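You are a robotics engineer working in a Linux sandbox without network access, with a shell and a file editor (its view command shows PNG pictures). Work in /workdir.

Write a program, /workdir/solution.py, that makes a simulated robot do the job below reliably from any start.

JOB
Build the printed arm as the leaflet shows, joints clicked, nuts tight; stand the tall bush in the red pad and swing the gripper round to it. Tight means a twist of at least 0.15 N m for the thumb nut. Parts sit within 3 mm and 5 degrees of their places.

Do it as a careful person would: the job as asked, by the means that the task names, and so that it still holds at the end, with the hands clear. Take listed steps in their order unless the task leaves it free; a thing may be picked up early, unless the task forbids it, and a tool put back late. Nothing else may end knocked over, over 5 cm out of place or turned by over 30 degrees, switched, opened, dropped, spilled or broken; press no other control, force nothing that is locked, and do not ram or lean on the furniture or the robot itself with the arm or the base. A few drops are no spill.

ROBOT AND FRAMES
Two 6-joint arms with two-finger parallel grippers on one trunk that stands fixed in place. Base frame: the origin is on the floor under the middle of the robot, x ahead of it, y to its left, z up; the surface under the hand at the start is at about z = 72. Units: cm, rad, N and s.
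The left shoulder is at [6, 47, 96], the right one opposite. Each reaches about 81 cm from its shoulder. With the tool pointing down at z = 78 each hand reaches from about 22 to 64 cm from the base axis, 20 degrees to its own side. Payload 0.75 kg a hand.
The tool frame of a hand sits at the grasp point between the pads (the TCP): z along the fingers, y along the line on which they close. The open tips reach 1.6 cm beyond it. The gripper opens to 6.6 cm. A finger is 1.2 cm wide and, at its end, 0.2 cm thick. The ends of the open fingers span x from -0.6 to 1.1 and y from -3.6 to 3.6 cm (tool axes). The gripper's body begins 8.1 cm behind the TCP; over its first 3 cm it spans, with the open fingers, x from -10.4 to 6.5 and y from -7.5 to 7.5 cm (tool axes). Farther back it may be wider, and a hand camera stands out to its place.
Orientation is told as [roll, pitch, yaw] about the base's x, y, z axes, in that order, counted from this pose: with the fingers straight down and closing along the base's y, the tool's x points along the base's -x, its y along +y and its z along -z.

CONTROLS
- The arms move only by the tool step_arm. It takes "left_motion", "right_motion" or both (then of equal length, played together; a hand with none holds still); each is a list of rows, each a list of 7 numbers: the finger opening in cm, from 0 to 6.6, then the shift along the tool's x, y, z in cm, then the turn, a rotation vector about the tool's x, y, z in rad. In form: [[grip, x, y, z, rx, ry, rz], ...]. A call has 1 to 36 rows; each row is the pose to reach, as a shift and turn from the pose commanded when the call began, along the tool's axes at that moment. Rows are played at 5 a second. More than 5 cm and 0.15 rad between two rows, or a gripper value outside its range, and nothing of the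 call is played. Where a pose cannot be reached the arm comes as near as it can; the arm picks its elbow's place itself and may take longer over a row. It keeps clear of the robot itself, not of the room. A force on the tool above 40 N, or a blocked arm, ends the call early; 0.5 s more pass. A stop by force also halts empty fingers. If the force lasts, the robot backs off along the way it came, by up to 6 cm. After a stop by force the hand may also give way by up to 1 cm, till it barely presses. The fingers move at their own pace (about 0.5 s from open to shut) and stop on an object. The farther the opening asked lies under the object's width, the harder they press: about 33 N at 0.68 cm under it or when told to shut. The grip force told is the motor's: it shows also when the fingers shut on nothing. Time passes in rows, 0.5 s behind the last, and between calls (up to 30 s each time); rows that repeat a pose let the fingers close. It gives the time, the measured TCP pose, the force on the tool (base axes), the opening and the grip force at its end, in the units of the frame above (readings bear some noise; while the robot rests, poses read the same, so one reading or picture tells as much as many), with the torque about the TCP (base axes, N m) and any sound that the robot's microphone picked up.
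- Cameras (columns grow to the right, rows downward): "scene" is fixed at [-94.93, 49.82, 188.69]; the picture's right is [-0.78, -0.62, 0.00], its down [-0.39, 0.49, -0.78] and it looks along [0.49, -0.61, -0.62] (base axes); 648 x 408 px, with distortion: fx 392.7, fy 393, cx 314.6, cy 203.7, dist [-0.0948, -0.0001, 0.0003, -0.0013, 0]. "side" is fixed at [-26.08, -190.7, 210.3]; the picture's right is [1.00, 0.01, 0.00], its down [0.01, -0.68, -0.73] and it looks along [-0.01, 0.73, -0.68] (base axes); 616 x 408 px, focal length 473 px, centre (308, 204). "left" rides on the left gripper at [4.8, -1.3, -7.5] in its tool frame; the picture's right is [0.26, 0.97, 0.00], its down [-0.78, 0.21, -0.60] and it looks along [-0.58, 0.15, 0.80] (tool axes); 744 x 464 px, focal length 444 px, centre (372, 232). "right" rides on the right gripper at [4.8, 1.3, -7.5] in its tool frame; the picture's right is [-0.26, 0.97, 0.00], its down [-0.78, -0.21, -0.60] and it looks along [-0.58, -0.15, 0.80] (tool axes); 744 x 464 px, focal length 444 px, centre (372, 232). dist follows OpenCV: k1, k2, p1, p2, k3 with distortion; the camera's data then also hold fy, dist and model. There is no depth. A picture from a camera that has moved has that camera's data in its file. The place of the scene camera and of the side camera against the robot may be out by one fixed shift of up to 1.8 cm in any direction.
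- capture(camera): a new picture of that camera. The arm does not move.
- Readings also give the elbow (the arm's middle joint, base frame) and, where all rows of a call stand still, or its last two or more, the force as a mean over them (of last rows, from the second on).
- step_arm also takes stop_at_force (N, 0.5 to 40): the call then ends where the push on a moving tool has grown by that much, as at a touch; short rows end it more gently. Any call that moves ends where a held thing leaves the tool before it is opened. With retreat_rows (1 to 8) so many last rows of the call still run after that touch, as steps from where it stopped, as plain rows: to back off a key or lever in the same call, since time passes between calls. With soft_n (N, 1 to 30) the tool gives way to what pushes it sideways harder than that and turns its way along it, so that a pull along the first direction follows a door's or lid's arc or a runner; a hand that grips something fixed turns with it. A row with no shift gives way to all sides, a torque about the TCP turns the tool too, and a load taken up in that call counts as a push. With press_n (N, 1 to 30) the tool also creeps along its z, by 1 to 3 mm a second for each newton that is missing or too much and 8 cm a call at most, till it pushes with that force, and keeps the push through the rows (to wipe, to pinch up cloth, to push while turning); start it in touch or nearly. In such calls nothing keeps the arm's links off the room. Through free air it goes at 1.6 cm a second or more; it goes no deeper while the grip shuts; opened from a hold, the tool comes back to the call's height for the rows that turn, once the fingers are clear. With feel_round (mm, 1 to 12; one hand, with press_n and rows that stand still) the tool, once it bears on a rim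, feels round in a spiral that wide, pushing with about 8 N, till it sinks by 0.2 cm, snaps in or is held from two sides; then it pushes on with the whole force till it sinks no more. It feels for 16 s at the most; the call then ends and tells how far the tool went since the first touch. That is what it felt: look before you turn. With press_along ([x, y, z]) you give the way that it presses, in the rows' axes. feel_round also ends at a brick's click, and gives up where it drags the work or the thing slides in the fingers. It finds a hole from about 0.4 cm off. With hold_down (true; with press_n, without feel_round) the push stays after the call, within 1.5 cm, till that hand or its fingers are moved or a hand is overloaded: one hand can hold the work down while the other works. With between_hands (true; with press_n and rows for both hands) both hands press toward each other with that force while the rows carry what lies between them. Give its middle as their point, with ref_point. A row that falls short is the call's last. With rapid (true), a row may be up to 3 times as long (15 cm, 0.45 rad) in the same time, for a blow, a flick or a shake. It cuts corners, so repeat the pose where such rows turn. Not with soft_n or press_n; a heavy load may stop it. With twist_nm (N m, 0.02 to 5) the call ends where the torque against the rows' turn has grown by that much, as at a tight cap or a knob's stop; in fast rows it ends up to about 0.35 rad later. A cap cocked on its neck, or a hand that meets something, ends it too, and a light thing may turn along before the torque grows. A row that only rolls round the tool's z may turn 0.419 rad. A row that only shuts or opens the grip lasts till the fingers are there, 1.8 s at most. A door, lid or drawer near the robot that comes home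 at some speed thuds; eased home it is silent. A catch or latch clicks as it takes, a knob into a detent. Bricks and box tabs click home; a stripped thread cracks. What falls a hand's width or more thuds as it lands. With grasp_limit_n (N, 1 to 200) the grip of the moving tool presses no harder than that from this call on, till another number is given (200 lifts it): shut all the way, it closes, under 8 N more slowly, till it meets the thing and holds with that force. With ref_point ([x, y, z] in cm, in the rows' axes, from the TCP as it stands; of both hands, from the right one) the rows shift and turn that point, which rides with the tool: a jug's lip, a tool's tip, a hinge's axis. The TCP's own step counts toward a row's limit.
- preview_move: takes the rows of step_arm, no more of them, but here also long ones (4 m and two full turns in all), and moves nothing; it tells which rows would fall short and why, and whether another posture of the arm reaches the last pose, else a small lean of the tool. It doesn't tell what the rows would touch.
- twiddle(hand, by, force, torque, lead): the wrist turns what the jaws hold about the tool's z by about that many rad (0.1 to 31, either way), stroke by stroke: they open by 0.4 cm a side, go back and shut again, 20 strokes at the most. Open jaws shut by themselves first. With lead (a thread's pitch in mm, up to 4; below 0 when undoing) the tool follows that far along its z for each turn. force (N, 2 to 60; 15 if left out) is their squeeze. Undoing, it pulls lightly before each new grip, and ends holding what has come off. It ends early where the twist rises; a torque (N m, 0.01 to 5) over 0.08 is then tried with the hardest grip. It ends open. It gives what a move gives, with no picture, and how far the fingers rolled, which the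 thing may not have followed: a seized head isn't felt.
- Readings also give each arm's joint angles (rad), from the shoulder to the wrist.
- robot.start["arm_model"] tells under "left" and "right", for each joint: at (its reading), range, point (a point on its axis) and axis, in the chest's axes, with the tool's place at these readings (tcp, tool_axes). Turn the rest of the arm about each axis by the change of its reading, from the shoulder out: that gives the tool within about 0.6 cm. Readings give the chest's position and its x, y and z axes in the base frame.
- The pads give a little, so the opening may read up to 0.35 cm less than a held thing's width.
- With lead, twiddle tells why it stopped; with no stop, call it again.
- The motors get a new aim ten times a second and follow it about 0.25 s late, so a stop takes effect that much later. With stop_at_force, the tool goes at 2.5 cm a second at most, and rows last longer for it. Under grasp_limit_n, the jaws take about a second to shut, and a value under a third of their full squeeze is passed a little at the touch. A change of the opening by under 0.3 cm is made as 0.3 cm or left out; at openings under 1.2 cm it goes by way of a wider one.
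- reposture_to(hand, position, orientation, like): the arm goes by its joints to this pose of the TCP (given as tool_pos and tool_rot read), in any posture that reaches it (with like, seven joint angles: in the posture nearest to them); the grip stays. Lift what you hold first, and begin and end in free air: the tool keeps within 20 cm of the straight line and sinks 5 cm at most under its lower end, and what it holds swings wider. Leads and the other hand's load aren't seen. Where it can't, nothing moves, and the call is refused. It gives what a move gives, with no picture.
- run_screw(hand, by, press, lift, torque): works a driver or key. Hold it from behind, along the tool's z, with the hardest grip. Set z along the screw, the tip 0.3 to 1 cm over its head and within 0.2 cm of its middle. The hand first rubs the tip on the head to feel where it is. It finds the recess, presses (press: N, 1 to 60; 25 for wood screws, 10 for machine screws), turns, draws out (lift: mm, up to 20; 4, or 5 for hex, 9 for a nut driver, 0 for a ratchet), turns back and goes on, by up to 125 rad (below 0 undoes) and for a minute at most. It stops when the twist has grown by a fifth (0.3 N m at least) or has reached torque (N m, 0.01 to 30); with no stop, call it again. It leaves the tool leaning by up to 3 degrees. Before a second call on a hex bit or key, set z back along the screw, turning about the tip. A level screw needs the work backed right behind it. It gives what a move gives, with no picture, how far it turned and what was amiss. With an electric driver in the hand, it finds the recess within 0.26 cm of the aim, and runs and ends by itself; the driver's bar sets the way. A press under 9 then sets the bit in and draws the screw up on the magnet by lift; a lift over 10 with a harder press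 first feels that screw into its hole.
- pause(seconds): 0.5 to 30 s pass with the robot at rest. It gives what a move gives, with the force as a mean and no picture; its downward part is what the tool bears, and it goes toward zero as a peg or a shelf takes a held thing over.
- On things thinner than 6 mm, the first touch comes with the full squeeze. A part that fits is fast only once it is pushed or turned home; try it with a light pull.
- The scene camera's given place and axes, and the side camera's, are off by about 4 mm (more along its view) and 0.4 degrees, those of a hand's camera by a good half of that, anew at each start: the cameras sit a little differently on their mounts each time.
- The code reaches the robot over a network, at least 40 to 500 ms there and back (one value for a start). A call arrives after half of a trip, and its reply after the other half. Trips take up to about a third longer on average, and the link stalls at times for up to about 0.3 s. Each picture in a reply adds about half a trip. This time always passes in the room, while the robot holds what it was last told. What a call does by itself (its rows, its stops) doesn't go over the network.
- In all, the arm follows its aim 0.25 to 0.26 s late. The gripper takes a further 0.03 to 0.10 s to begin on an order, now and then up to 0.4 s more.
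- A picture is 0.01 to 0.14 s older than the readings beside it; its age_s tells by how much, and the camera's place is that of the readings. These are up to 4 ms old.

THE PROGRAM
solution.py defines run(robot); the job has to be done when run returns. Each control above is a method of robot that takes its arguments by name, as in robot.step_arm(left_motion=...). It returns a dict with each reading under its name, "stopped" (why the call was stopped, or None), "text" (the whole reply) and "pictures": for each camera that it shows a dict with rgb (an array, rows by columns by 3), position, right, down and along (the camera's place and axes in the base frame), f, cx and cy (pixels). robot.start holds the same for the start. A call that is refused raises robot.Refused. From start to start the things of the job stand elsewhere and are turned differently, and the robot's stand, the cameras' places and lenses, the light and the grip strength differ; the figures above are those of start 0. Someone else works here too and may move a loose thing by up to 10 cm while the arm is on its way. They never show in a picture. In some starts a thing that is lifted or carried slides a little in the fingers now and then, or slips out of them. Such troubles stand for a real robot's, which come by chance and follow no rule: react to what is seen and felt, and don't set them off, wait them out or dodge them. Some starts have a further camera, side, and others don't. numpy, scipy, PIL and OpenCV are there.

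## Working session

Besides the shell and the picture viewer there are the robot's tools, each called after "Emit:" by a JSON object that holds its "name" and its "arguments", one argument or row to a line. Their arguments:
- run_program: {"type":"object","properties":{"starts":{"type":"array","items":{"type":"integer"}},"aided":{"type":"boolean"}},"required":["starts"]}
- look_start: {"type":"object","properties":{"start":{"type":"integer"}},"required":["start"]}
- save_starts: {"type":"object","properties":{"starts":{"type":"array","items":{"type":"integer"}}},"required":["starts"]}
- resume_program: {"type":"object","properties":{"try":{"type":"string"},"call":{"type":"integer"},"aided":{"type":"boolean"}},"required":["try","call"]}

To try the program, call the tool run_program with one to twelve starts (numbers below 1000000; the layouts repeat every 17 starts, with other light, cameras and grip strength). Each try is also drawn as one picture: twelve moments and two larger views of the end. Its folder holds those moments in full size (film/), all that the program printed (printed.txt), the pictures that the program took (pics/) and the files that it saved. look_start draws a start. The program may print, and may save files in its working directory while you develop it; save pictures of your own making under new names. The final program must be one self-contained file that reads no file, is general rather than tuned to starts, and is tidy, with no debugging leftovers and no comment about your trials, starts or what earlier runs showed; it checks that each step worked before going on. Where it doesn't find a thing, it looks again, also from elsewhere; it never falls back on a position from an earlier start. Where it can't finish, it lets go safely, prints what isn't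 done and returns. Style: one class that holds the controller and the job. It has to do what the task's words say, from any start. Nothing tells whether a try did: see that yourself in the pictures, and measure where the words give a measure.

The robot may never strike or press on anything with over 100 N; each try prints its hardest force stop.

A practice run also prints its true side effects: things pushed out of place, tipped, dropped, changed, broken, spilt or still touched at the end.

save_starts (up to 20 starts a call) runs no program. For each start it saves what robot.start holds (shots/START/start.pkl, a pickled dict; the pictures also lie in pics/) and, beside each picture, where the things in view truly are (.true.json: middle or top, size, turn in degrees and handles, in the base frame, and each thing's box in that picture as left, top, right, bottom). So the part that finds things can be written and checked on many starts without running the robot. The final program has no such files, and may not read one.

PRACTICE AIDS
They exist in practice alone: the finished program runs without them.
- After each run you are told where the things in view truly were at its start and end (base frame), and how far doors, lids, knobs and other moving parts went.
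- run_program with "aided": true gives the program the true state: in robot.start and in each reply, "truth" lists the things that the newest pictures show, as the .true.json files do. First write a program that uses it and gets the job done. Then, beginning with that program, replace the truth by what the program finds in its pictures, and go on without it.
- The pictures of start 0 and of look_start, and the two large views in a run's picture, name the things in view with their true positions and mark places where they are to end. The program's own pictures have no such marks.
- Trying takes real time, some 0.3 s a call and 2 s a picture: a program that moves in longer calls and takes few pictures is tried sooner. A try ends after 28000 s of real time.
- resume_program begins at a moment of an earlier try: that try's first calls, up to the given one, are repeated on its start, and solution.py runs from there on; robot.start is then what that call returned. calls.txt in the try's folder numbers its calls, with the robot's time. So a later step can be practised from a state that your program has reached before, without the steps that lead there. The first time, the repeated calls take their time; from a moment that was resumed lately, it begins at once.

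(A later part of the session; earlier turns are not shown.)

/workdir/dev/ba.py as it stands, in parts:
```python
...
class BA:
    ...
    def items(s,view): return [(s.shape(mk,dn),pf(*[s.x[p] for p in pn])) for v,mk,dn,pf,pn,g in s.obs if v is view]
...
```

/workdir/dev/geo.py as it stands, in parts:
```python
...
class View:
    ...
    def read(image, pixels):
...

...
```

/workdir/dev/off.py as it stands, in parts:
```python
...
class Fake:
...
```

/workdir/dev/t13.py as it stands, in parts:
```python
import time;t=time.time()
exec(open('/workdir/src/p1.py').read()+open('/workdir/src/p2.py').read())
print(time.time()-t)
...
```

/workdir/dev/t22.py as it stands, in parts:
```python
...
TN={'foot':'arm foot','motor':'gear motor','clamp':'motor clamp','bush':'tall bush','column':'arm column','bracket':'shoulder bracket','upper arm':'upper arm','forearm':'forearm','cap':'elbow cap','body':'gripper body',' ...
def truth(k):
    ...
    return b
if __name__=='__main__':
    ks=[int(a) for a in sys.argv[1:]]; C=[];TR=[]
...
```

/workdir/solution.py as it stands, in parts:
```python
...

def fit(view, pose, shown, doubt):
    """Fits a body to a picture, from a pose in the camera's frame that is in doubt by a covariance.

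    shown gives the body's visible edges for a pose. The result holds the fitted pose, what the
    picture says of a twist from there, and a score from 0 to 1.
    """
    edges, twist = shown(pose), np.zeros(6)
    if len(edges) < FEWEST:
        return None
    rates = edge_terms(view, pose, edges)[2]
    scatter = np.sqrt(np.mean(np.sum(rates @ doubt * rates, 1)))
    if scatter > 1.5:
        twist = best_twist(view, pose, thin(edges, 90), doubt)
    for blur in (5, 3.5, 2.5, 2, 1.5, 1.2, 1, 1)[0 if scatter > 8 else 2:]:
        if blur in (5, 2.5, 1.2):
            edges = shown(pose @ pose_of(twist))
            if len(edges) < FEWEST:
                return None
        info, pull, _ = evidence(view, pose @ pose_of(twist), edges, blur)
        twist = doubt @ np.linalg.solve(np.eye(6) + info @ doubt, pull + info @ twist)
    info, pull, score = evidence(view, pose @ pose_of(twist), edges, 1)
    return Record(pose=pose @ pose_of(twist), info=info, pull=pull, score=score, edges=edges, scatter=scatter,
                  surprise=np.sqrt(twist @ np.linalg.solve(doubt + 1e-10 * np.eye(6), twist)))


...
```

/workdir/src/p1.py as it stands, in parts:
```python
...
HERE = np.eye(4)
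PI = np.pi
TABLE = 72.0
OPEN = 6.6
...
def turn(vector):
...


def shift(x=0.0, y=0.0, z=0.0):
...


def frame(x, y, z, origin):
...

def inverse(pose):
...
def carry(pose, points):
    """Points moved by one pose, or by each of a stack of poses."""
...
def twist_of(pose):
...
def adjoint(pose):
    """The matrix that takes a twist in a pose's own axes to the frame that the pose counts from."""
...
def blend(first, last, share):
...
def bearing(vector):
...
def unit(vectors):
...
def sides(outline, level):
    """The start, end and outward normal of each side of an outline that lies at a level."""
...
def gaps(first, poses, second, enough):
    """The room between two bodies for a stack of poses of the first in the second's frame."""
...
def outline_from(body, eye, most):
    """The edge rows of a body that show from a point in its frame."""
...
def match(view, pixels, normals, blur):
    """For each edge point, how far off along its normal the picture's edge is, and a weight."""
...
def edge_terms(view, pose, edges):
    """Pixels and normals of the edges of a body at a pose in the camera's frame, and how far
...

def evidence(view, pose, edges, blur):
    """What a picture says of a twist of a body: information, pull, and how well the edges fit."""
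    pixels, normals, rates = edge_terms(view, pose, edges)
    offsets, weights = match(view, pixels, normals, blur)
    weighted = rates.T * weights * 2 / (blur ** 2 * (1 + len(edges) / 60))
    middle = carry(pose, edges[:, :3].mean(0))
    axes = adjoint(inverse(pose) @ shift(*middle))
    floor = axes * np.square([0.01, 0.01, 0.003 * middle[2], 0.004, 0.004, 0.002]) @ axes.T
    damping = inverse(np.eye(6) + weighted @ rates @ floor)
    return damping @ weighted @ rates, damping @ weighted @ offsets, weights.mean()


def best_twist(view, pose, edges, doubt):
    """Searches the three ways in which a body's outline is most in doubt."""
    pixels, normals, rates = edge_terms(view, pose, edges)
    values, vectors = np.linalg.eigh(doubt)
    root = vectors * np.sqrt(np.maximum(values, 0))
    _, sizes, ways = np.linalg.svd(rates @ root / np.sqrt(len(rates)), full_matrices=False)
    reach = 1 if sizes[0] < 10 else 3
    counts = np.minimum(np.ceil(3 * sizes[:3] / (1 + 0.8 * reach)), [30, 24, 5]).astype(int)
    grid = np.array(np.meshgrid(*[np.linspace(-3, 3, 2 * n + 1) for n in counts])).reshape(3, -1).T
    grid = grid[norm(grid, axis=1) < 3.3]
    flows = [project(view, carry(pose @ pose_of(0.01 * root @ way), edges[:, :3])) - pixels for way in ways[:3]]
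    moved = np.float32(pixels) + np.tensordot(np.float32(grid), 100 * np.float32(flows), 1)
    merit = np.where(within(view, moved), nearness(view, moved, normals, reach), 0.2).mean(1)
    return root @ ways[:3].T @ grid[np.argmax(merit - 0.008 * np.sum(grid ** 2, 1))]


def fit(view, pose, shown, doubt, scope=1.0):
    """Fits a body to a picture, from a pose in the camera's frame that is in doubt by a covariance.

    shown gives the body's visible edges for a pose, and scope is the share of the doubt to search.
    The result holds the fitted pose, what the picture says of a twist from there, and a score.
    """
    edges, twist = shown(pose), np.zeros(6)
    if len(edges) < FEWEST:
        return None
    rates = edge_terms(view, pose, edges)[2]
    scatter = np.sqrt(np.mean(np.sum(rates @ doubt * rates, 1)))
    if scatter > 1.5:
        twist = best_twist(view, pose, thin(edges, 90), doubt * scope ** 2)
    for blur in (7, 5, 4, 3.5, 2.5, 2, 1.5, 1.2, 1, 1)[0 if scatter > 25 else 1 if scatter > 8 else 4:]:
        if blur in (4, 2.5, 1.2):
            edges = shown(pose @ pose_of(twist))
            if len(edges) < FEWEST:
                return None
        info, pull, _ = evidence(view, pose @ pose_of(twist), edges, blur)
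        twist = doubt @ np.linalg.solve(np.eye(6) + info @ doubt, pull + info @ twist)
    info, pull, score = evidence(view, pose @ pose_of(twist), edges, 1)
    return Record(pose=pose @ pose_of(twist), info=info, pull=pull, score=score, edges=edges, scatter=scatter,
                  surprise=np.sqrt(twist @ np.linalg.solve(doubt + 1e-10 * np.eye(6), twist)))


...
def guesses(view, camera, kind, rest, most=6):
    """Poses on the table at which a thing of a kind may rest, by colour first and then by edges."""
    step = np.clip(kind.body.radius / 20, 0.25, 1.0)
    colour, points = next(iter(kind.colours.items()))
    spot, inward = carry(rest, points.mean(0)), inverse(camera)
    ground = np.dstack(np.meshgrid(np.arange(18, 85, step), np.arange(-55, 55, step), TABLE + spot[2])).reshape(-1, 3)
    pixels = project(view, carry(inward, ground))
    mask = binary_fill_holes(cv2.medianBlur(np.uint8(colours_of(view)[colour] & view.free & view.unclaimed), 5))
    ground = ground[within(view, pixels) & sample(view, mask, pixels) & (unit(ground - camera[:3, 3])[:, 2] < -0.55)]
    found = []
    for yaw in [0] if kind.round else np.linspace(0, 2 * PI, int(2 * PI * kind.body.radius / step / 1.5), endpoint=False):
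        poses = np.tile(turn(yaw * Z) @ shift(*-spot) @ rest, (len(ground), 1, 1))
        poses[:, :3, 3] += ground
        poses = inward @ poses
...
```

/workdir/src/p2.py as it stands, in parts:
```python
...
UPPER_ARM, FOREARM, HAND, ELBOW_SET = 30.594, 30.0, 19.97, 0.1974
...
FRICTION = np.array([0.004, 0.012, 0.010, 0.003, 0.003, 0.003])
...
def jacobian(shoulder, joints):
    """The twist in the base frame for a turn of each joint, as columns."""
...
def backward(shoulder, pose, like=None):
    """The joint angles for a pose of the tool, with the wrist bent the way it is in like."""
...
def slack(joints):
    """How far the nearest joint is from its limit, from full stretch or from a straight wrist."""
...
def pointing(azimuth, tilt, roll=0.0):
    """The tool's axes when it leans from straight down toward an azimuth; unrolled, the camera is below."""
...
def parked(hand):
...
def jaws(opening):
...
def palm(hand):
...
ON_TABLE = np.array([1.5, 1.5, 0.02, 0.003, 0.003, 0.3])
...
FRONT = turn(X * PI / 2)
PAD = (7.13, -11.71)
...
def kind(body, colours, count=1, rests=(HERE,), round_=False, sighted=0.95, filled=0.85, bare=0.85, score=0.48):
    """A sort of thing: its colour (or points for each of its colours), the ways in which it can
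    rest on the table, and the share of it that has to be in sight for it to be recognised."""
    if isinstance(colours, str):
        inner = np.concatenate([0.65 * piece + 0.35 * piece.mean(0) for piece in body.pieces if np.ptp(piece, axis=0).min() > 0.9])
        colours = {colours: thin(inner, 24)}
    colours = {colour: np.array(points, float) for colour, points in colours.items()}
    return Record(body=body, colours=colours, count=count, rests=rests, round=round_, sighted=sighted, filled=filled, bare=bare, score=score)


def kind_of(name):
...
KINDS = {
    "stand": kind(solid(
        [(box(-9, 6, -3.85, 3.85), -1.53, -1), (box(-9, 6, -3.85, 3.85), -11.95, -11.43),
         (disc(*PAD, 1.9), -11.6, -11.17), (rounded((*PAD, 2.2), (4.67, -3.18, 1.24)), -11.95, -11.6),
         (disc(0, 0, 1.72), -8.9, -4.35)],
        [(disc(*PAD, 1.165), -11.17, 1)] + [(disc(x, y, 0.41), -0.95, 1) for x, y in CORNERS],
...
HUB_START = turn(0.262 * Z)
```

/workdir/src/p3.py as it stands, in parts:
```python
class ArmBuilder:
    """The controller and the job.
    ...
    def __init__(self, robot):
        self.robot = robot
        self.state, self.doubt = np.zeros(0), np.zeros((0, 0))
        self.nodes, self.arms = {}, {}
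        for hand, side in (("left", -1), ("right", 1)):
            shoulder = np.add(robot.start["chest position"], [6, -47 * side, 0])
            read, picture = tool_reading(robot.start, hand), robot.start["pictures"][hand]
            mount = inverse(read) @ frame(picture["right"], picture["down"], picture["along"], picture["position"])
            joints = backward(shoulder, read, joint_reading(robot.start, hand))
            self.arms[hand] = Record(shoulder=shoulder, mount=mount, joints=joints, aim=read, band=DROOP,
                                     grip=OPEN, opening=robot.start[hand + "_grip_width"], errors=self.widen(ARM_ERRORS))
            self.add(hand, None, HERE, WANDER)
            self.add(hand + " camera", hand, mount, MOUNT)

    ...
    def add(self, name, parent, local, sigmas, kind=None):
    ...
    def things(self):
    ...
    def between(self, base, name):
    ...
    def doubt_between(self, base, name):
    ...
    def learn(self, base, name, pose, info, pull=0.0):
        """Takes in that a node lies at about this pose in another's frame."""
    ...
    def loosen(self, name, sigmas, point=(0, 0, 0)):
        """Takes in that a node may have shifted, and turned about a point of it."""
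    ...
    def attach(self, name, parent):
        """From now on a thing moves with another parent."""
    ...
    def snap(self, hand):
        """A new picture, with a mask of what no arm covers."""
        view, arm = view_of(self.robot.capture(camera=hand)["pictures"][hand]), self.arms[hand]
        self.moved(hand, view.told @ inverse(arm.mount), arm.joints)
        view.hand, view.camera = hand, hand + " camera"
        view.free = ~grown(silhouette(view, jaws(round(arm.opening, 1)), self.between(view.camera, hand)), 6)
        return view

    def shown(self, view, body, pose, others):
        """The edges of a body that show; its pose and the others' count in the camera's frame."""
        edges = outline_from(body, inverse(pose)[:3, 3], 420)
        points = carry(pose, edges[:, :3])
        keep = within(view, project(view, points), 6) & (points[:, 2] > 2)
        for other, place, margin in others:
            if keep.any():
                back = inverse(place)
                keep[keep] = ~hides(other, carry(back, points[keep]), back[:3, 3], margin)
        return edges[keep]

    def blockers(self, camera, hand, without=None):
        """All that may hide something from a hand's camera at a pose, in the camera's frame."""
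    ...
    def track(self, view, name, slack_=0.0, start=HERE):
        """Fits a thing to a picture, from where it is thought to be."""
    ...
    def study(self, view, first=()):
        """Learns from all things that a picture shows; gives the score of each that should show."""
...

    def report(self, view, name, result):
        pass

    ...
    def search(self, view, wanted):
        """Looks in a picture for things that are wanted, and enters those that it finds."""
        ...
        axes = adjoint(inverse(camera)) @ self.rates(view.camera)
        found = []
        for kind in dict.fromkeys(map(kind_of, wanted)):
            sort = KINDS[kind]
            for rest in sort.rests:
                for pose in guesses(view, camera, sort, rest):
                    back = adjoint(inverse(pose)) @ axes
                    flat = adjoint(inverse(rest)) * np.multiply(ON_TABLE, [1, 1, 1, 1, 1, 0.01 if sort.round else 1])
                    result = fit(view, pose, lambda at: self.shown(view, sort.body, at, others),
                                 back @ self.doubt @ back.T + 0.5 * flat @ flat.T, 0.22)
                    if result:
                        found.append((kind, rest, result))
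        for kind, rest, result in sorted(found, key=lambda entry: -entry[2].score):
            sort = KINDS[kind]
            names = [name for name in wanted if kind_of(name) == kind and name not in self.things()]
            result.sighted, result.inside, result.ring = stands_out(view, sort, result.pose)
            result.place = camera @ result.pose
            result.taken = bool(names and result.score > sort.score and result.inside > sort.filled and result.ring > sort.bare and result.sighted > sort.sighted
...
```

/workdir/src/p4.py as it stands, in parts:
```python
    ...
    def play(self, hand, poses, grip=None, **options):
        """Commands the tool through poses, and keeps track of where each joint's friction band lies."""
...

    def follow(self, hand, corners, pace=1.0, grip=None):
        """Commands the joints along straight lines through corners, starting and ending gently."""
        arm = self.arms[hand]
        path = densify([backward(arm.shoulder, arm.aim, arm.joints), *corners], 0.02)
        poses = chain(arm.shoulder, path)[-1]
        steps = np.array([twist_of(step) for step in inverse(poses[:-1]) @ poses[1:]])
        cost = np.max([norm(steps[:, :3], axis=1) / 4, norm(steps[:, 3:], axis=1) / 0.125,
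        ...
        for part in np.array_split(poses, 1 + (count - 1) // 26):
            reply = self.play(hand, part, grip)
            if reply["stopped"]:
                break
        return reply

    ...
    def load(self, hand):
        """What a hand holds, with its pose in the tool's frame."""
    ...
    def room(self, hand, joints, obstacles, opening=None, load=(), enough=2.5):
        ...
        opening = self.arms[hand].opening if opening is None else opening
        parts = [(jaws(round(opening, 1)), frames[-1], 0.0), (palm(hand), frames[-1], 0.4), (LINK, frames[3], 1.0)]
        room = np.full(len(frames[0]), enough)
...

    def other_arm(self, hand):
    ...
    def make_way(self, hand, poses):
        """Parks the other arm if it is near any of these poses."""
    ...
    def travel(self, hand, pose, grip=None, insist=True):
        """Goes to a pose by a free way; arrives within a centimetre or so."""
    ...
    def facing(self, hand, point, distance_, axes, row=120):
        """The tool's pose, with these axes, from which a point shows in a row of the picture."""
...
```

View /workdir/v/a.png

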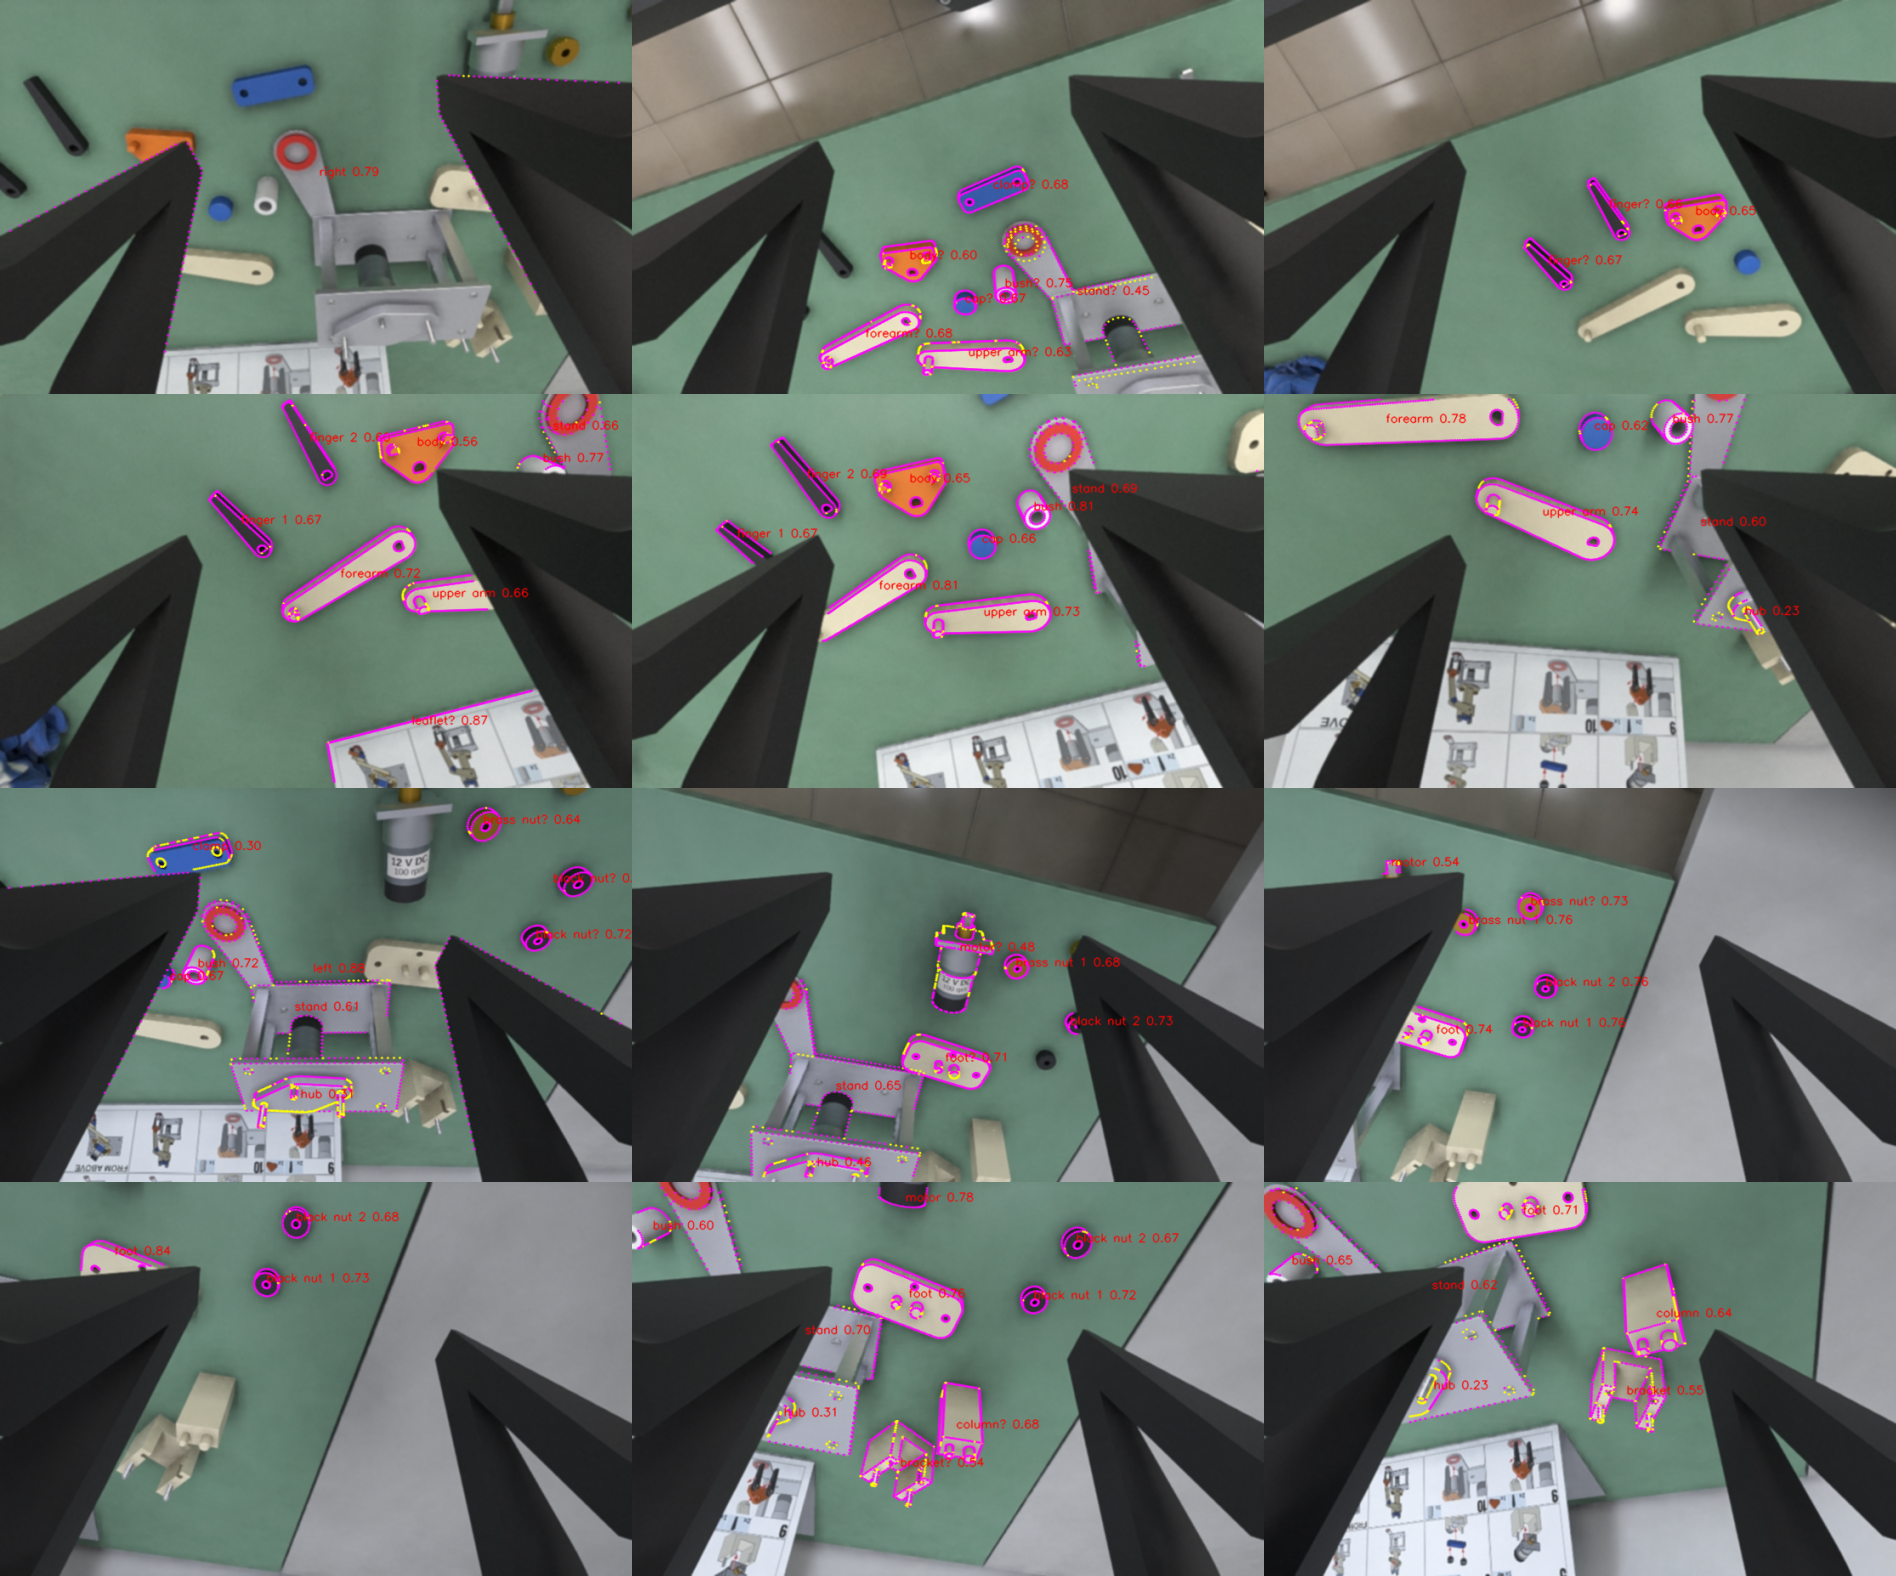

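```bash
cd /workdir; python - <<'E'
s=open('src/p1.py').read()
s=s.replace('''def fit(view, pose, shown, doubt, scope=1.0):''','''def fit(view, pose, shown, doubt):''')
s=s.replace('''    shown gives the body's visible edges for a pose, and scope is the share of the doubt to search.
    The result holds the fitted pose, what the picture says of a twist from there, and a score.''','''    shown gives the body's visible edges for a pose. The result holds the fitted pose, what the
    picture says of a twist from there, and a score from 0 to 1.''')
s=s.replace("doubt * scope ** 2)","doubt)")
a=s.index('def evidence('); b=s.index('def best_twist')
s=s[:a]+'''def information(pose, edges, rates, weights):
    """The information on a body's twist in weighted edges, and the matrix that turns their offsets into a pull.

    The edges' errors are alike for the most part, so there is a floor under what any number of them tells.
    """
    weighted = rates.T * weights * 2 / (1 + len(edges) / 60)
    middle = carry(pose, edges[:, :3].mean(0))
    axes = adjoint(inverse(pose) @ shift(*middle))
    floor = axes * np.square([0.01, 0.01, 0.003 * middle[2], 0.004, 0.004, 0.002]) @ axes.T
    weighted = np.linalg.solve(np.eye(6) + weighted @ rates @ floor, weighted)
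    return weighted @ rates, weighted


def evidence(view, pose, edges, blur):
    """What a picture says of a twist of a body: information, pull, and how well the edges fit."""
    pixels, normals, rates = edge_terms(view, pose, edges)
    offsets, weights = match(view, pixels, normals, blur)
    info, pulling = information(pose, edges, rates, weights / blur ** 2)
    return info, pulling @ offsets, weights.mean()


def anchored(doubt, pose, point, sigma):
    """What is left of the doubt in a body's pose when it is known where a point of it shows."""
    sight = unit(carry(pose, point))
    across = (np.eye(3) - np.outer(sight, sight)) @ pose[:3, :3] @ adjoint(shift(*-point))[:3]
    return doubt - doubt @ across.T @ np.linalg.solve(across @ doubt @ across.T + sigma ** 2 * np.eye(3), across @ doubt)


'''+s[b:]
s=s.replace('''    step = np.clip(kind.body.radius / 20, 0.25, 1.0)
    colour, points = next(iter(kind.colours.items()))
    spot, inward = carry(rest, points.mean(0)), inverse(camera)
''','''    step, colour = kind.step, next(iter(kind.colours))
    spot, inward = carry(rest, kind.spot), inverse(camera)
''')
open('src/p1.py','w').write(s)

s=open('src/p2.py').read()
s=s.replace('''    return Record(body=body, colours=colours, count=count,''','''    return Record(body=body, colours=colours, spot=next(iter(colours.values())).mean(0),
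                  step=np.clip(body.radius / 20, 0.25, 1.0), count=count,''')
s+='''
# Where a thing can be gripped: x, y, the height of the fingertips' lowest corner, the direction in
# which the jaws close (None: any), the width, and a cost.
HANDLES = {
    "foot": [(0, 0, 0.25, PI / 2, 4.52, 0), (-0.9, 0, 1.4, None, 1.0, 2)],
    "column": [(0, 0, 5.6, PI / 2, 2.4, 0), (0, 0, 5.6, 0, 3.8, 0.2), (-0.9, 0, 8.2, None, 1.0, 3)],
    "bracket": [(0, 0, 0.3, PI / 2, 5.2, 0), (2.5, 0, 3.6, 0, 1.2, 2), (-2.5, 0, 3.6, 0, 1.2, 2),
                (2.5, 0.42, 5.9, None, 0.5, 4), (-2.5, 0.42, 5.9, None, 0.5, 4)],
    "motor": [(0, -1.15, -0.6, 0, 1.58, 0), (0, 2.0, -0.9, 0, 3.7, 0)],
    "clamp": [(0, 0, 0.18, PI / 2, 2.18, 0)],
    "brass nut": [(0, 0, 0.4, None, 2.14, 0)],
    "black nut": [(0, 0, 0.4, None, 2.14, 0)],
    "upper arm": [(0, 0, 0.2, 1.363, 4.0, 0), (9.5, -2, 1.6, None, 0.9, 4)],
    "forearm": [(0, 0, 0.2, 0.202, 3.0, 0)],
    "cap": [(0, 0, 0.25, None, 2.4, 0)],
    "body": [(0, -0.9, 0.2, PI / 2, 4.2, 0), (0, -2, 0.2, 0, 5.78, 3)],
    "finger": [(0, 0, 0.2, 0, 1.58, 0)],
    "bush": [(0, 0, 1.8, None, 2.11, 0)],
}

# The leaflet's steps: a part, what it goes on, its seat there, and how far above the seat it comes free.
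STEPS = [
    ("foot", "hub", HERE, 2.35),
    ("brass nut", "foot", shift(3.7, 0, 1.2), 1.15),
    ("brass nut", "foot", shift(-3.7, 0, 1.2), 1.15),
    ("column", "foot", shift(0, 0, 1.2), 1.3),
    ("bracket", "column", shift(0, 0, 8), 1.3),
    ("motor", "bracket", shift(0, -1.47, 3.6), 3.7),
    ("clamp", "bracket", shift(0, 0.42, 5.45), 1.95),
    ("black nut", "clamp", shift(2.5, 0, 1), 0.95),
    ("black nut", "clamp", shift(-2.5, 0, 1), 0.95),
    ("upper arm", "motor", shift(0, -1.5, 0) @ FRONT, 1.2),
    ("forearm", "upper arm", shift(9.5, -2, 1.2), 2.1),
    ("cap", "upper arm", shift(9.5, -2, 2.4), 0.9),
    ("body", "forearm", shift(2.5, -12.2, 1.2), 1.2),
    ("finger", "body", shift(2.1, -2, 1.2), 1.2),
    ("finger", "body", shift(-2.1, -2, 1.2), 1.2),
    ("bush", "stand", shift(*PAD, -11.6), 0.45),
]
PINCH = np.array([0.34, 0, 1.1])


@lru_cache(maxsize=None)
def grasps_of(kind_):
    """The ways to hold a thing, each with the tool's pose in the thing's frame."""
    body, found = KINDS[kind_].body, []
    for x, y, low, closing, width, cost in HANDLES[kind_]:
        azimuths = np.arange(18) * PI / 9 if closing is None else (closing + PI / 2, closing - PI / 2)
        ways = list(product(azimuths, np.radians([0, 10, 20, 28, 35, 42, 48, 55, 62, 70, 80]), (0, PI)))
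        poses = np.array([shift(x, y, low + 0.5 * (np.cos(tilt) + np.sin(tilt))) @ pointing(azimuth, tilt, roll) @ shift(*-PINCH)
                          for azimuth, tilt, roll in ways])
        clear = gaps(jaws(round(width + 0.3, 1)), poses, body, 0.1) > 0.06
        clear &= np.minimum(gaps(palm("left"), poses, body, 0.7), gaps(palm("right"), poses, body, 0.7)) > 0.6
        found += [Record(pose=pose, width=width, cost=cost, tilt=tilt, roll=roll, opening=min(OPEN, width + 1.8))
                  for pose, (_, tilt, roll), good in zip(poses, ways, clear) if good]
    return found


def twins(kind_):
    """The turns after which a thing looks the same."""
    count = 18 if KINDS[kind_].round else 2 if kind_ == "clamp" else 1
    return [turn(2 * PI * n / count * Z) for n in range(count)]
'''
open('src/p2.py','w').write(s)

s=open('src/p3.py').read()
s=s.replace('''                    result = fit(view, pose, lambda at: self.shown(view, sort.body, at, others),
                                 back @ self.doubt @ back.T + 0.5 * flat @ flat.T, 0.22)''','''                    flat[:, 5] *= min(1, 5 * sort.step / sort.body.radius)
                    doubt = anchored(back @ self.doubt @ back.T + flat @ flat.T, pose, sort.spot, sort.step)
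                    result = fit(view, pose, lambda at: self.shown(view, sort.body, at, others), doubt)''')
s=s.replace('''        view.hand, view.camera = hand, hand + " camera"
''','''        view.hand, view.camera, arm.view = hand, hand + " camera", view
''')
s=s.replace('''    def report(self''','''    def look(self, hand, first=()):
        return self.study(self.snap(hand), first)

    def report(self''')
open('src/p3.py','w').write(s)

s=open('src/p4.py').read()
s=s.replace("(palm(hand), frames[-1], 0.4)","(palm(hand), frames[-1], 0.6)")
s+='''
    def glide(self, hand, pose, pace=0.5, grip=None, **options):
        """Goes straight to a nearby pose, with the command of each joint ahead by its friction."""
        arm, now = self.arms[hand], self.pose(hand)
        joints, miss = self.joints(hand), twist_of(inverse(now) @ pose)
        count = 1 + int(norm(miss[:3]) / 1.5 + norm(miss[3:]) / 0.15)
        steps = np.diff([backward(arm.shoulder, blend(now, pose, n / count), joints) for n in range(count + 1)], axis=0)
        lead = self.lead(hand)
        if count == 1:
            # A stiff joint isn't reversed for a trifle; the wrist makes up for it.
            moving = (steps[0] * (lead - arm.band) > 0) | (np.abs(steps[0]) > TRIFLE)
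            rates = np.diag([1, 1, 1, 3, 3, 3]) @ adjoint(inverse(now)) @ jacobian(arm.shoulder, joints)
            steps[0] = moving * np.linalg.lstsq(rates * moving, rates @ steps[0], rcond=1e-3)[0]
        corners, at = [], arm.joints
        for step in steps:
            lead = np.where(np.abs(step) > 0.0006, arm.band + np.sign(step) * FRICTION, lead)
            corners += [at + lead, at + step + lead]
            at = at + step
        return self.follow(hand, corners, pace, grip, **options)

    def settle(self, hand, pose, within_=0.08, tries=4):
        """Glides till the fingertips are at a pose."""
        for _ in range(tries):
            miss = twist_of(inverse(self.pose(hand) @ shift(*PINCH)) @ pose @ shift(*PINCH))
            if norm(miss[:3]) < within_ and norm(miss[3:]) < 0.015:
                return
            if self.glide(hand, pose)["stopped"]:
                raise RuntimeError(f"the {hand} hand met something")

    def grip(self, hand, opening):
        return self.play(hand, [self.arms[hand].aim] * 2, opening)
'''
s=s.replace('''    def follow(self, hand, corners, pace=1.0, grip=None):''','''    def follow(self, hand, corners, pace=1.0, grip=None, **options):''').replace("reply = self.play(hand, part, grip)","reply = self.play(hand, part, grip, **options)")
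open('src/p4.py','w').write(s)
s=open('src/p2.py').read()
s=s.replace("DROOP =","TRIFLE = np.array([0, 0.005, 0.008, 0, 0, 0])\nDROOP =")
open('src/p2.py','w').write(s)
E
cat > src/p5.py <<'E'

    # -------------------------------------------------------------- finding things

    def missing(self):
        return [name for name in NAMES if name not in self.things() and name not in self.gone]

    def scan(self, view):
        """Tracks what a picture shows, and searches it for what is missing."""
        self.study(view, ["stand"])
        if "stand" not in self.nodes:
            self.search(view, ["stand"])
        if "stand" in self.nodes and self.missing():
            self.search(view, self.missing())

    def survey(self, wanted, thorough=False):
        """Looks over the table till the wanted things are found, each round from other sides."""
        for lap, swing in enumerate((0, 0.5, -0.4)):
            for hand, side in (("right", -1), ("left", 1)):
                for x, y, azimuth, tilt in SURVEY:
                    if not set(wanted) & set(self.missing()) and (lap or not thorough):
                        return
                    pose = self.facing(hand, np.array([x, side * y, TABLE]), 36, pointing(-side * (azimuth + swing), tilt))
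                    if self.ease(hand, [pose])[0] < np.inf:
                        self.travel(hand, pose, OPEN)
                        self.scan(self.snap(hand))
                self.travel(hand, parked(hand))
        if set(wanted) & set(self.missing()):
            raise RuntimeError("not found: " + ", ".join(sorted(set(wanted) & set(self.missing()))))

    # -------------------------------------------------------------- planning

    def ease(self, hand, poses, opening=OPEN, obstacles=None, load=(), least=1.5, lift=None):
        """A cost for each pose of the tool; infinite where it is out of reach or without the least room.

        With lift, the hand may come very near things, if it has the room once it is moved by that much.
        """
        shoulder, obstacles = self.arms[hand].shoulder, self.obstacles() if obstacles is None else obstacles
        poses = np.array(poses)
        reached = norm(carry(poses, [-HAND * Z])[:, 0] - shoulder, axis=1) < UPPER_ARM + FOREARM
        joints, costs = np.zeros((len(poses), 6)), np.full(len(poses), np.inf)
        for n in np.flatnonzero(reached):
            joints[n] = backward(shoulder, poses[n])
            spare = slack(joints[n] - self.state[self.arms[hand].errors][:6])
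            if spare > 0.02:
                costs[n] = 0.25 / (spare + 0.1)
        good = np.flatnonzero(costs < np.inf)
        if len(good):
            room = self.room(hand, joints[good], obstacles, opening, load)
            if lift is not None:
                lifted = np.array([backward(shoulder, shift(*lift) @ poses[n], joints[n]) for n in good])
                room = np.where(room > 0.03, self.room(hand, lifted, obstacles, opening, load), 0)
            costs[good] += np.where(room > least, 0.6 / np.maximum(room, 0.01), np.inf)
        return costs

    def pick_costs(self, hand, name, pose):
        """The cost of each way to grip a thing that lies at a pose."""
        grasps, body = grasps_of(kind_of(name)), self.nodes[name].kind.body
        obstacles, costs = self.obstacles([name]), np.zeros(len(grasps))
        for opening in {grasp.opening for grasp in grasps}:
            which = [n for n, grasp in enumerate(grasps) if grasp.opening == opening]
            tools = np.array([pose @ grasps[n].pose for n in which])
            costs[which] = self.ease(hand, tools, opening, obstacles, least=0.35, lift=1.5 * Z)
            good = [n for n in which if costs[n] < np.inf]
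            if good:
                backed = np.array([pose @ grasps[n].pose @ shift(z=-APPROACH) for n in good])
                costs[good] += 0.3 * self.ease(hand, backed, opening, obstacles + [(body, pose)], least=0.3)
        return costs + [0.5 * grasp.cost + 0.1 * grasp.roll for grasp in grasps]

    def seat_costs(self, hand, name, seat, free):
        """For each way to hold a thing, the least cost of seating it, and the seat's turn for that."""
        grasps, turns = grasps_of(kind_of(name)), twins(kind_of(name))
        obstacles, up = self.obstacles([name]), seat[:3, 2]
        costs = np.zeros((len(grasps), len(turns)))
        for width in {grasp.width for grasp in grasps}:
            which = [n for n, grasp in enumerate(grasps) if grasp.width == width]
            tools = np.array([seat @ twin @ grasps[n].pose for n in which for twin in turns])
            _, first, again = np.unique(tools.round(3) + 0.0, axis=0, return_index=True, return_inverse=True)
            tools, opening = tools[first], min(OPEN, width + 0.8)
            cost = self.ease(hand, tools, opening, obstacles, least=0.25, lift=1.0 * up)
            good = cost < np.inf
            if good.any():
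                cost[good] += 0.3 * self.ease(hand, shift(*(free + HOVER) * up) @ tools[good], opening, obstacles, least=0.3)
            costs[which] = cost[again.ravel()].reshape(len(which), -1)
        costs += np.array([grasp.cost + 0.3 * grasp.roll for grasp in grasps])[:, None]
        return costs.min(1), [turns[n] for n in costs.argmin(1)]

    def outlook(self, hand, name, others):
        """A pose from which a hand's camera best tells how a thing stands to others."""
        poses = {thing: self.pose(thing) for thing in (name, *others)}
        point = poses[name][:3, 3]
        radial = bearing(point - self.arms[hand].shoulder)
        tools = np.array([self.facing(hand, point, reach, pointing(radial + swing, tilt, roll), 190)
                          for swing in np.linspace(-1.5, 1.5, 11) for reach in (16, 22)
                          for tilt, roll in ((0.15, 0), (0.5, 0), (0.85, 0), (1.0, PI), (1.45, PI))])
        costs = self.ease(hand, tools, least=2.2)
        good = np.flatnonzero(costs < np.inf)
        joints = np.array([backward(self.arms[hand].shoulder, tools[n]) for n in good]).reshape(-1, 6)
        good = good[self.room(hand, joints, self.other_arm(hand), OPEN, enough=4.5) > 4] if len(good) else good
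        prior = inverse(self.doubt_between(others[0], name) + 1e-8 * np.eye(6))
        view, best = self.arms[hand].view, (np.inf, None)
        for n in good:
            camera, infos = tools[n] @ self.nodes[hand + " camera"].local, []
            for thing, pose in poses.items():
                seen = inverse(camera) @ pose
                edges = self.shown(view, self.nodes[thing].kind.body, seen, self.blockers(camera, hand, thing), 120)
                axes = adjoint(inverse(pose) @ poses[name])
                info = information(seen, edges, edge_terms(view, seen, edges)[2], 0.5)[0] if len(edges) > 12 else 0 * prior
                infos.append(axes.T @ info @ axes + np.eye(6))
            doubt = inverse(0.3 * prior + inverse(inverse(infos[0]) + inverse(sum(infos[1:]))))
            cost = np.sqrt(np.diag(doubt) @ [1, 1, 0.3, 2, 2, 4]) + 0.004 * costs[n]
            best = min(best, (cost, n), key=lambda entry: entry[0])
        return None if best[1] is None else tools[best[1]]

    # -------------------------------------------------------------- taking things up

    def confirm(self, hand, name):
        """Whether a thing is seen where it was; a thing that looks much alike both ways round is tried both ways."""
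        view, node = self.snap(hand), self.nodes[name]
        if kind_of(name) in ("foot", "column", "bracket"):
            results = [self.track(view, name, [0.1, 0.1, 0, 0, 0, 0.03], start) for start in (HERE, turn(PI * Z))]
            if all(results) and results[1].score > results[0].score + 0.01:
                self.put(name, "table", self.between("table", name) @ turn(PI * Z), ON_TABLE / [5, 5, 1, 1, 1, 5])
        score = self.study(view, [name]).get(name, 0)
        if score < 0.8 * node.kind.score:
            node.lost = True
            self.search(view, self.missing())
            return False
        return True

    def pick(self, hand, name, grasp):
        """Grips a thing and lifts it; False if it isn't there or isn't held."""
        arm = self.arms[hand]
        tool = self.pose(name) @ grasp.pose
        self.make_way(hand, [tool, tool @ shift(z=-APPROACH)])
        self.travel(hand, tool @ shift(z=-APPROACH), OPEN)
        if not self.confirm(hand, name) or norm(self.pose(name) @ grasp.pose - tool) > 1.5:
            return False
        self.glide(hand, self.pose(name) @ grasp.pose @ shift(z=-1.6), grip=grasp.opening)
        if self.look(hand, [name]).get(name, 1) < 0.2 or self.nodes[name].lost:
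            self.nodes[name].lost = True
            return False
        self.glide(hand, self.pose(name) @ grasp.pose @ shift(z=-0.35))
        self.settle(hand, self.pose(name) @ grasp.pose)
        self.grip(hand, 0)
        if abs(arm.opening - grasp.width + 0.15) > 0.4:
            self.grip(hand, grasp.opening)
            self.glide(hand, self.pose(hand) @ shift(z=-APPROACH))
            self.loosen(name, ON_TABLE / [4, 4, 1, 1, 1, 2])
            return False
        arm.width = arm.opening
        self.attach(name, hand)
        pinch = grasp.pose @ shift(*PINCH)
        self.shake(name, pinch, [0.08, 0.3, 0.08, 0.05, 0.04, 0.05])
        rows = adjoint(inverse(pinch))[[1, 3, 5]] / [[0.04], [0.02], [0.02]]
        self.learn(hand, name, inverse(grasp.pose), rows.T @ rows)
        self.glide(hand, shift(z=3) @ self.pose(hand))
        return self.still_held(hand, name)

    def shake(self, name, pinch, sigmas):
        """Takes in that a held thing may have shifted; pinch is the frame of the grip in the thing's."""
        slot, axes = self.nodes[name].slot, adjoint(pinch)
        self.doubt[slot, slot] += axes * np.square(sigmas) @ axes.T

    def still_held(self, hand, name):
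        """Looks where a held thing sits in the jaws now."""
        arm, node = self.arms[hand], self.nodes[name]
        if arm.opening < arm.width - 0.45 or arm.opening < 0.15:
            node.lost, node.parent = True, "table"
            return False
        view, pinch = self.snap(hand), self.between(name, hand) @ shift(*PINCH)
        self.shake(name, pinch, [0.03, 0.01, 0.03, 0.004, 0.015, 0.004])
        result = self.track(view, name)
        if result and result.score < max(0.85 * node.score, 0.75 * node.kind.score):
            self.shake(name, pinch, [0.25, 0.02, 0.25, 0.02, 0.12, 0.02])
        node.score = self.study(view, [name]).get(name, 0)
        return True
E
python - <<'E'
s=open('/workdir/src/p2.py').read()
s+='''

NAMES = [f"{name} {n + 1}" if sort.count > 1 else name for name, sort in KINDS.items() for n in range(sort.count)]
# The spots on the table that the left camera surveys, with the hand's azimuth and tilt; the right mirrors them.
SURVEY = [(44, 3, 0.3, 0.1), (33, 8, 0, -0.1), (33, 26, 0, -0.1), (48, 28, 0, 0), (50, 16, 0, 0.05), (60, 14, 0.6, 0.15)]
APPROACH, HOVER = 6.0, 2.0
'''
open('/workdir/src/p2.py','w').write(s)
s=open('/workdir/src/p3.py').read()
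s=s.replace("def shown(self, view, body, pose, others):","def shown(self, view, body, pose, others, most=420):").replace("edges = outline_from(body, inverse(pose)[:3, 3], 420)\n        points","edges = outline_from(body, inverse(pose)[:3, 3], most)\n        points")
s=s.replace("self.nodes, self.arms = {}, {}","self.nodes, self.arms, self.gone = {}, {}, {'hub'}")
open('/workdir/src/p3.py','w').write(s)
E
cd dev; python t22.py 24 26; cat > t24.py <<'E'
# planner feasibility on true layouts
from t22 import *
def world(k):
    st=pickle.load(open('/workdir/shots/%d/start.pkl'%k,'rb')); b=ArmBuilder(Fake(st)); T=truth(k); seen=[]
    hub=HUBS[k]
    def put(n,x,y,yaw,origin=False):
        s=KINDS[kind_of(n)]; P=turn(np.radians(yaw)*Z)@s.rests[0]; c=carry(P,s.body.centre)*(not origin)
        b.add(n,'table',shift(x-c[0],y-c[1])@P,np.zeros(6),s)
    put('stand',*hub,-90,True); b.add('hub','stand',HUB_START,np.zeros(6),KINDS['hub']); put('leaflet',*LEAF.get(k,(hub[0]+14,-25,-92)),True)
    for n in NAMES:
        for t in T:
            if t['name']==TN.get(kind_of(n)) and not any(norm(np.subtract(t['centre'],c))<.5 for c in seen) and n not in b.nodes:
                seen.append(t['centre']); put(n,*t['centre'][:2],t['yaw'])
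    return b
HUBS={k:(52.5,0.5) for k in range(17)}; HUBS.update({7:(57.5,.5),9:(57.5,.5),11:(57.5,.5),14:(52.5,-4.5),16:(52.5,-4.5)})
LEAF={7:(78,-19,-90),8:(66.8,-17,-101),9:(76.6,-17,-86),10:(67.3,-18.5,-86),11:(72.6,-22,-100),12:(67.3,-25,-94),13:(63.8,-22.5,-91),14:(64.9,-22.5,-93),15:(68.2,-28.6,-80),16:(67.2,-27,-100)}
if __name__=='__main__':
  for kd in HANDLES: print(kd,len(grasps_of(kd)),end='; ')
  for k in map(int,sys.argv[1:]):
    b=world(k); used=[]; out=[]; t=time.time()
    for kd,par,seat,free in STEPS:
        ns=[n for n in b.things() if kind_of(n)==kd and n not in used]
        if not ns: continue
        n=ns[0]; used.append(n); S=b.pose(par)@seat; G=grasps_of(kd); s=kd+':'
        for h in('left','right'):
            pc=b.pick_costs(h,n,b.pose(n)); sc,_=b.seat_costs(h,n,S,free); i=np.argmin(pc+sc)
            s+=' %s %.1f/%.1f/%.1f'%(h[0],pc.min(),sc.min(),(pc+sc)[i])+('(w%.1f t%d r%d)'%(G[i].width,np.degrees(G[i].tilt),G[i].roll) if (pc+sc)[i]<np.inf else '')
        out.append(s); b.put(n,par,seat,np.zeros(6))
    print('\n',k,'%.0fs'%(time.time()-t),' | '.join(out).replace('inf','-'))
E
python t24.py 0 7 16
```

```text
24 51s missing [] shift [-0.41 -0.04 -0.01] bad [] [(array([57.2 ,  0.45, 83.97]), -75.8), (array([ 77.44, -18.47,  72.  ]), -88.6)]
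26 40s missing [] shift [ 0.42  0.19 -0.01] bad [('bracket', 0.5, -180)] [(array([57.92,  0.71, 83.98]), -75.1), (array([ 76.76, -16.84,  72.  ]), -85.5)]
foot 334; column 379; bracket 878; motor 27; clamp 44; brass nut 396; black nut 396; upper arm 412; forearm 34; cap 396; body 88; finger 44; bush 396; 
 0 7s foot: l 1.2/1.7/3.0(w4.5 t48 r0) r -/3.3/- | brass nut: l 0.9/1.5/2.4(w2.1 t42 r0) r -/1.3/- | brass nut: l 1.0/1.2/2.4(w2.1 t28 r0) r 1.5/1.6/3.2(w2.1 t35 r0) | column: l 3.0/0.9/6.9(w1.0 t42 r0) r -/1.1/- | bracket: l 2.7/1.0/5.9(w1.2 t62 r0) r -/2.2/- | motor: l -/-/- r -/-/- | clamp: l 1.2/1.2/2.5(w2.2 t48 r0) r 1.1/-/- | black nut: l 0.9/1.1/2.2(w2.1 t48 r0) r -/1.1/- | black nut: l 0.9/1.0/2.1(w2.1 t42 r0) r -/1.2/- | upper arm: l -/1.1/- r 1.2/1.0/2.4(w4.0 t10 r0) | forearm: l -/-/- r 1.1/1.0/2.2(w3.0 t0 r0) | cap: l 1.9/1.4/3.3(w2.4 t48 r0) r 0.9/1.0/2.0(w2.4 t10 r0) | body: l -/-/- r 0.9/1.6/2.8(w4.2 t42 r0) | finger: l -/-/- r 1.3/1.5/3.7(w1.6 t28 r0) | finger: l -/-/- r 1.1/1.6/4.0(w1.6 t28 r3) | bush: l -/1.4/- r 0.8/1.0/1.8(w2.1 t28 r0)

 7 6s foot: l 1.9/2.0/5.6(w1.0 t42 r0) r -/3.5/- | brass nut: l 0.9/1.8/2.9(w2.1 t48 r0) r -/1.4/- | brass nut: l 0.9/1.4/2.3(w2.1 t35 r0) r -/1.9/- | column: l 1.2/1.1/3.0(w2.4 t48 r0) r -/1.3/- | bracket: l 4.5/1.2/- r -/2.9/- | motor: l 0.9/-/- r -/-/- | clamp: l 1.6/1.3/- r 1.1/-/- | black nut: l 1.0/1.3/2.5(w2.1 t55 r0) r -/1.2/- | black nut: l 0.9/1.1/2.2(w2.1 t48 r0) r -/1.3/- | upper arm: l -/1.2/- r 3.1/1.1/8.2(w0.9 t48 r0) | forearm: l -/-/- r 1.3/1.1/2.4(w3.0 t0 r0) | cap: l -/1.7/- r 1.2/1.1/2.4(w2.4 t42 r0) | body: l -/-/- r 1.0/1.6/2.7(w4.2 t0 r0) | finger: l -/-/- r 1.0/1.5/4.5(w1.6 t20 r0) | finger: l -/-/- r 1.0/1.5/4.1(w1.6 t0 r0) | bush: l -/1.6/- r 1.2/1.1/2.2(w2.1 t48 r0)

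 16 7s foot: l 1.3/1.9/3.3(w4.5 t48 r0) r -/2.3/- | brass nut: l 0.9/1.8/2.9(w2.1 t48 r0) r -/1.2/- | brass nut: l 1.0/1.3/2.4(w2.1 t42 r0) r -/1.4/- | column: l -/1.0/- r -/1.0/- | bracket: l 4.1/1.1/9.3(w0.5 t70 r0) r -/1.4/- | motor: l 0.9/-/- r -/-/- | clamp: l -/1.2/- r -/1.6/- | black nut: l 0.9/1.2/2.5(w2.1 t55 r0) r -/1.0/- | black nut: l 0.9/1.1/2.2(w2.1 t48 r0) r -/1.1/- | upper arm: l -/1.2/- r 1.4/0.9/2.6(w4.0 t10 r0) | forearm: l -/-/- r 1.0/1.1/2.2(w3.0 t0 r0) | cap: l -/1.7/- r 1.0/1.0/2.1(w2.4 t20 r0) | body: l -/-/- r 2.4/1.6/5.1(w4.2 t48 r3) | finger: l -/-/- r 1.0/1.5/3.9(w1.6 t20 r0) | finger: l -/-/- r 1.2/1.4/4.0(w1.6 t35 r3) | bush: l -/1.8/- r 0.8/0.9/1.7(w2.1 t28 r0)
```

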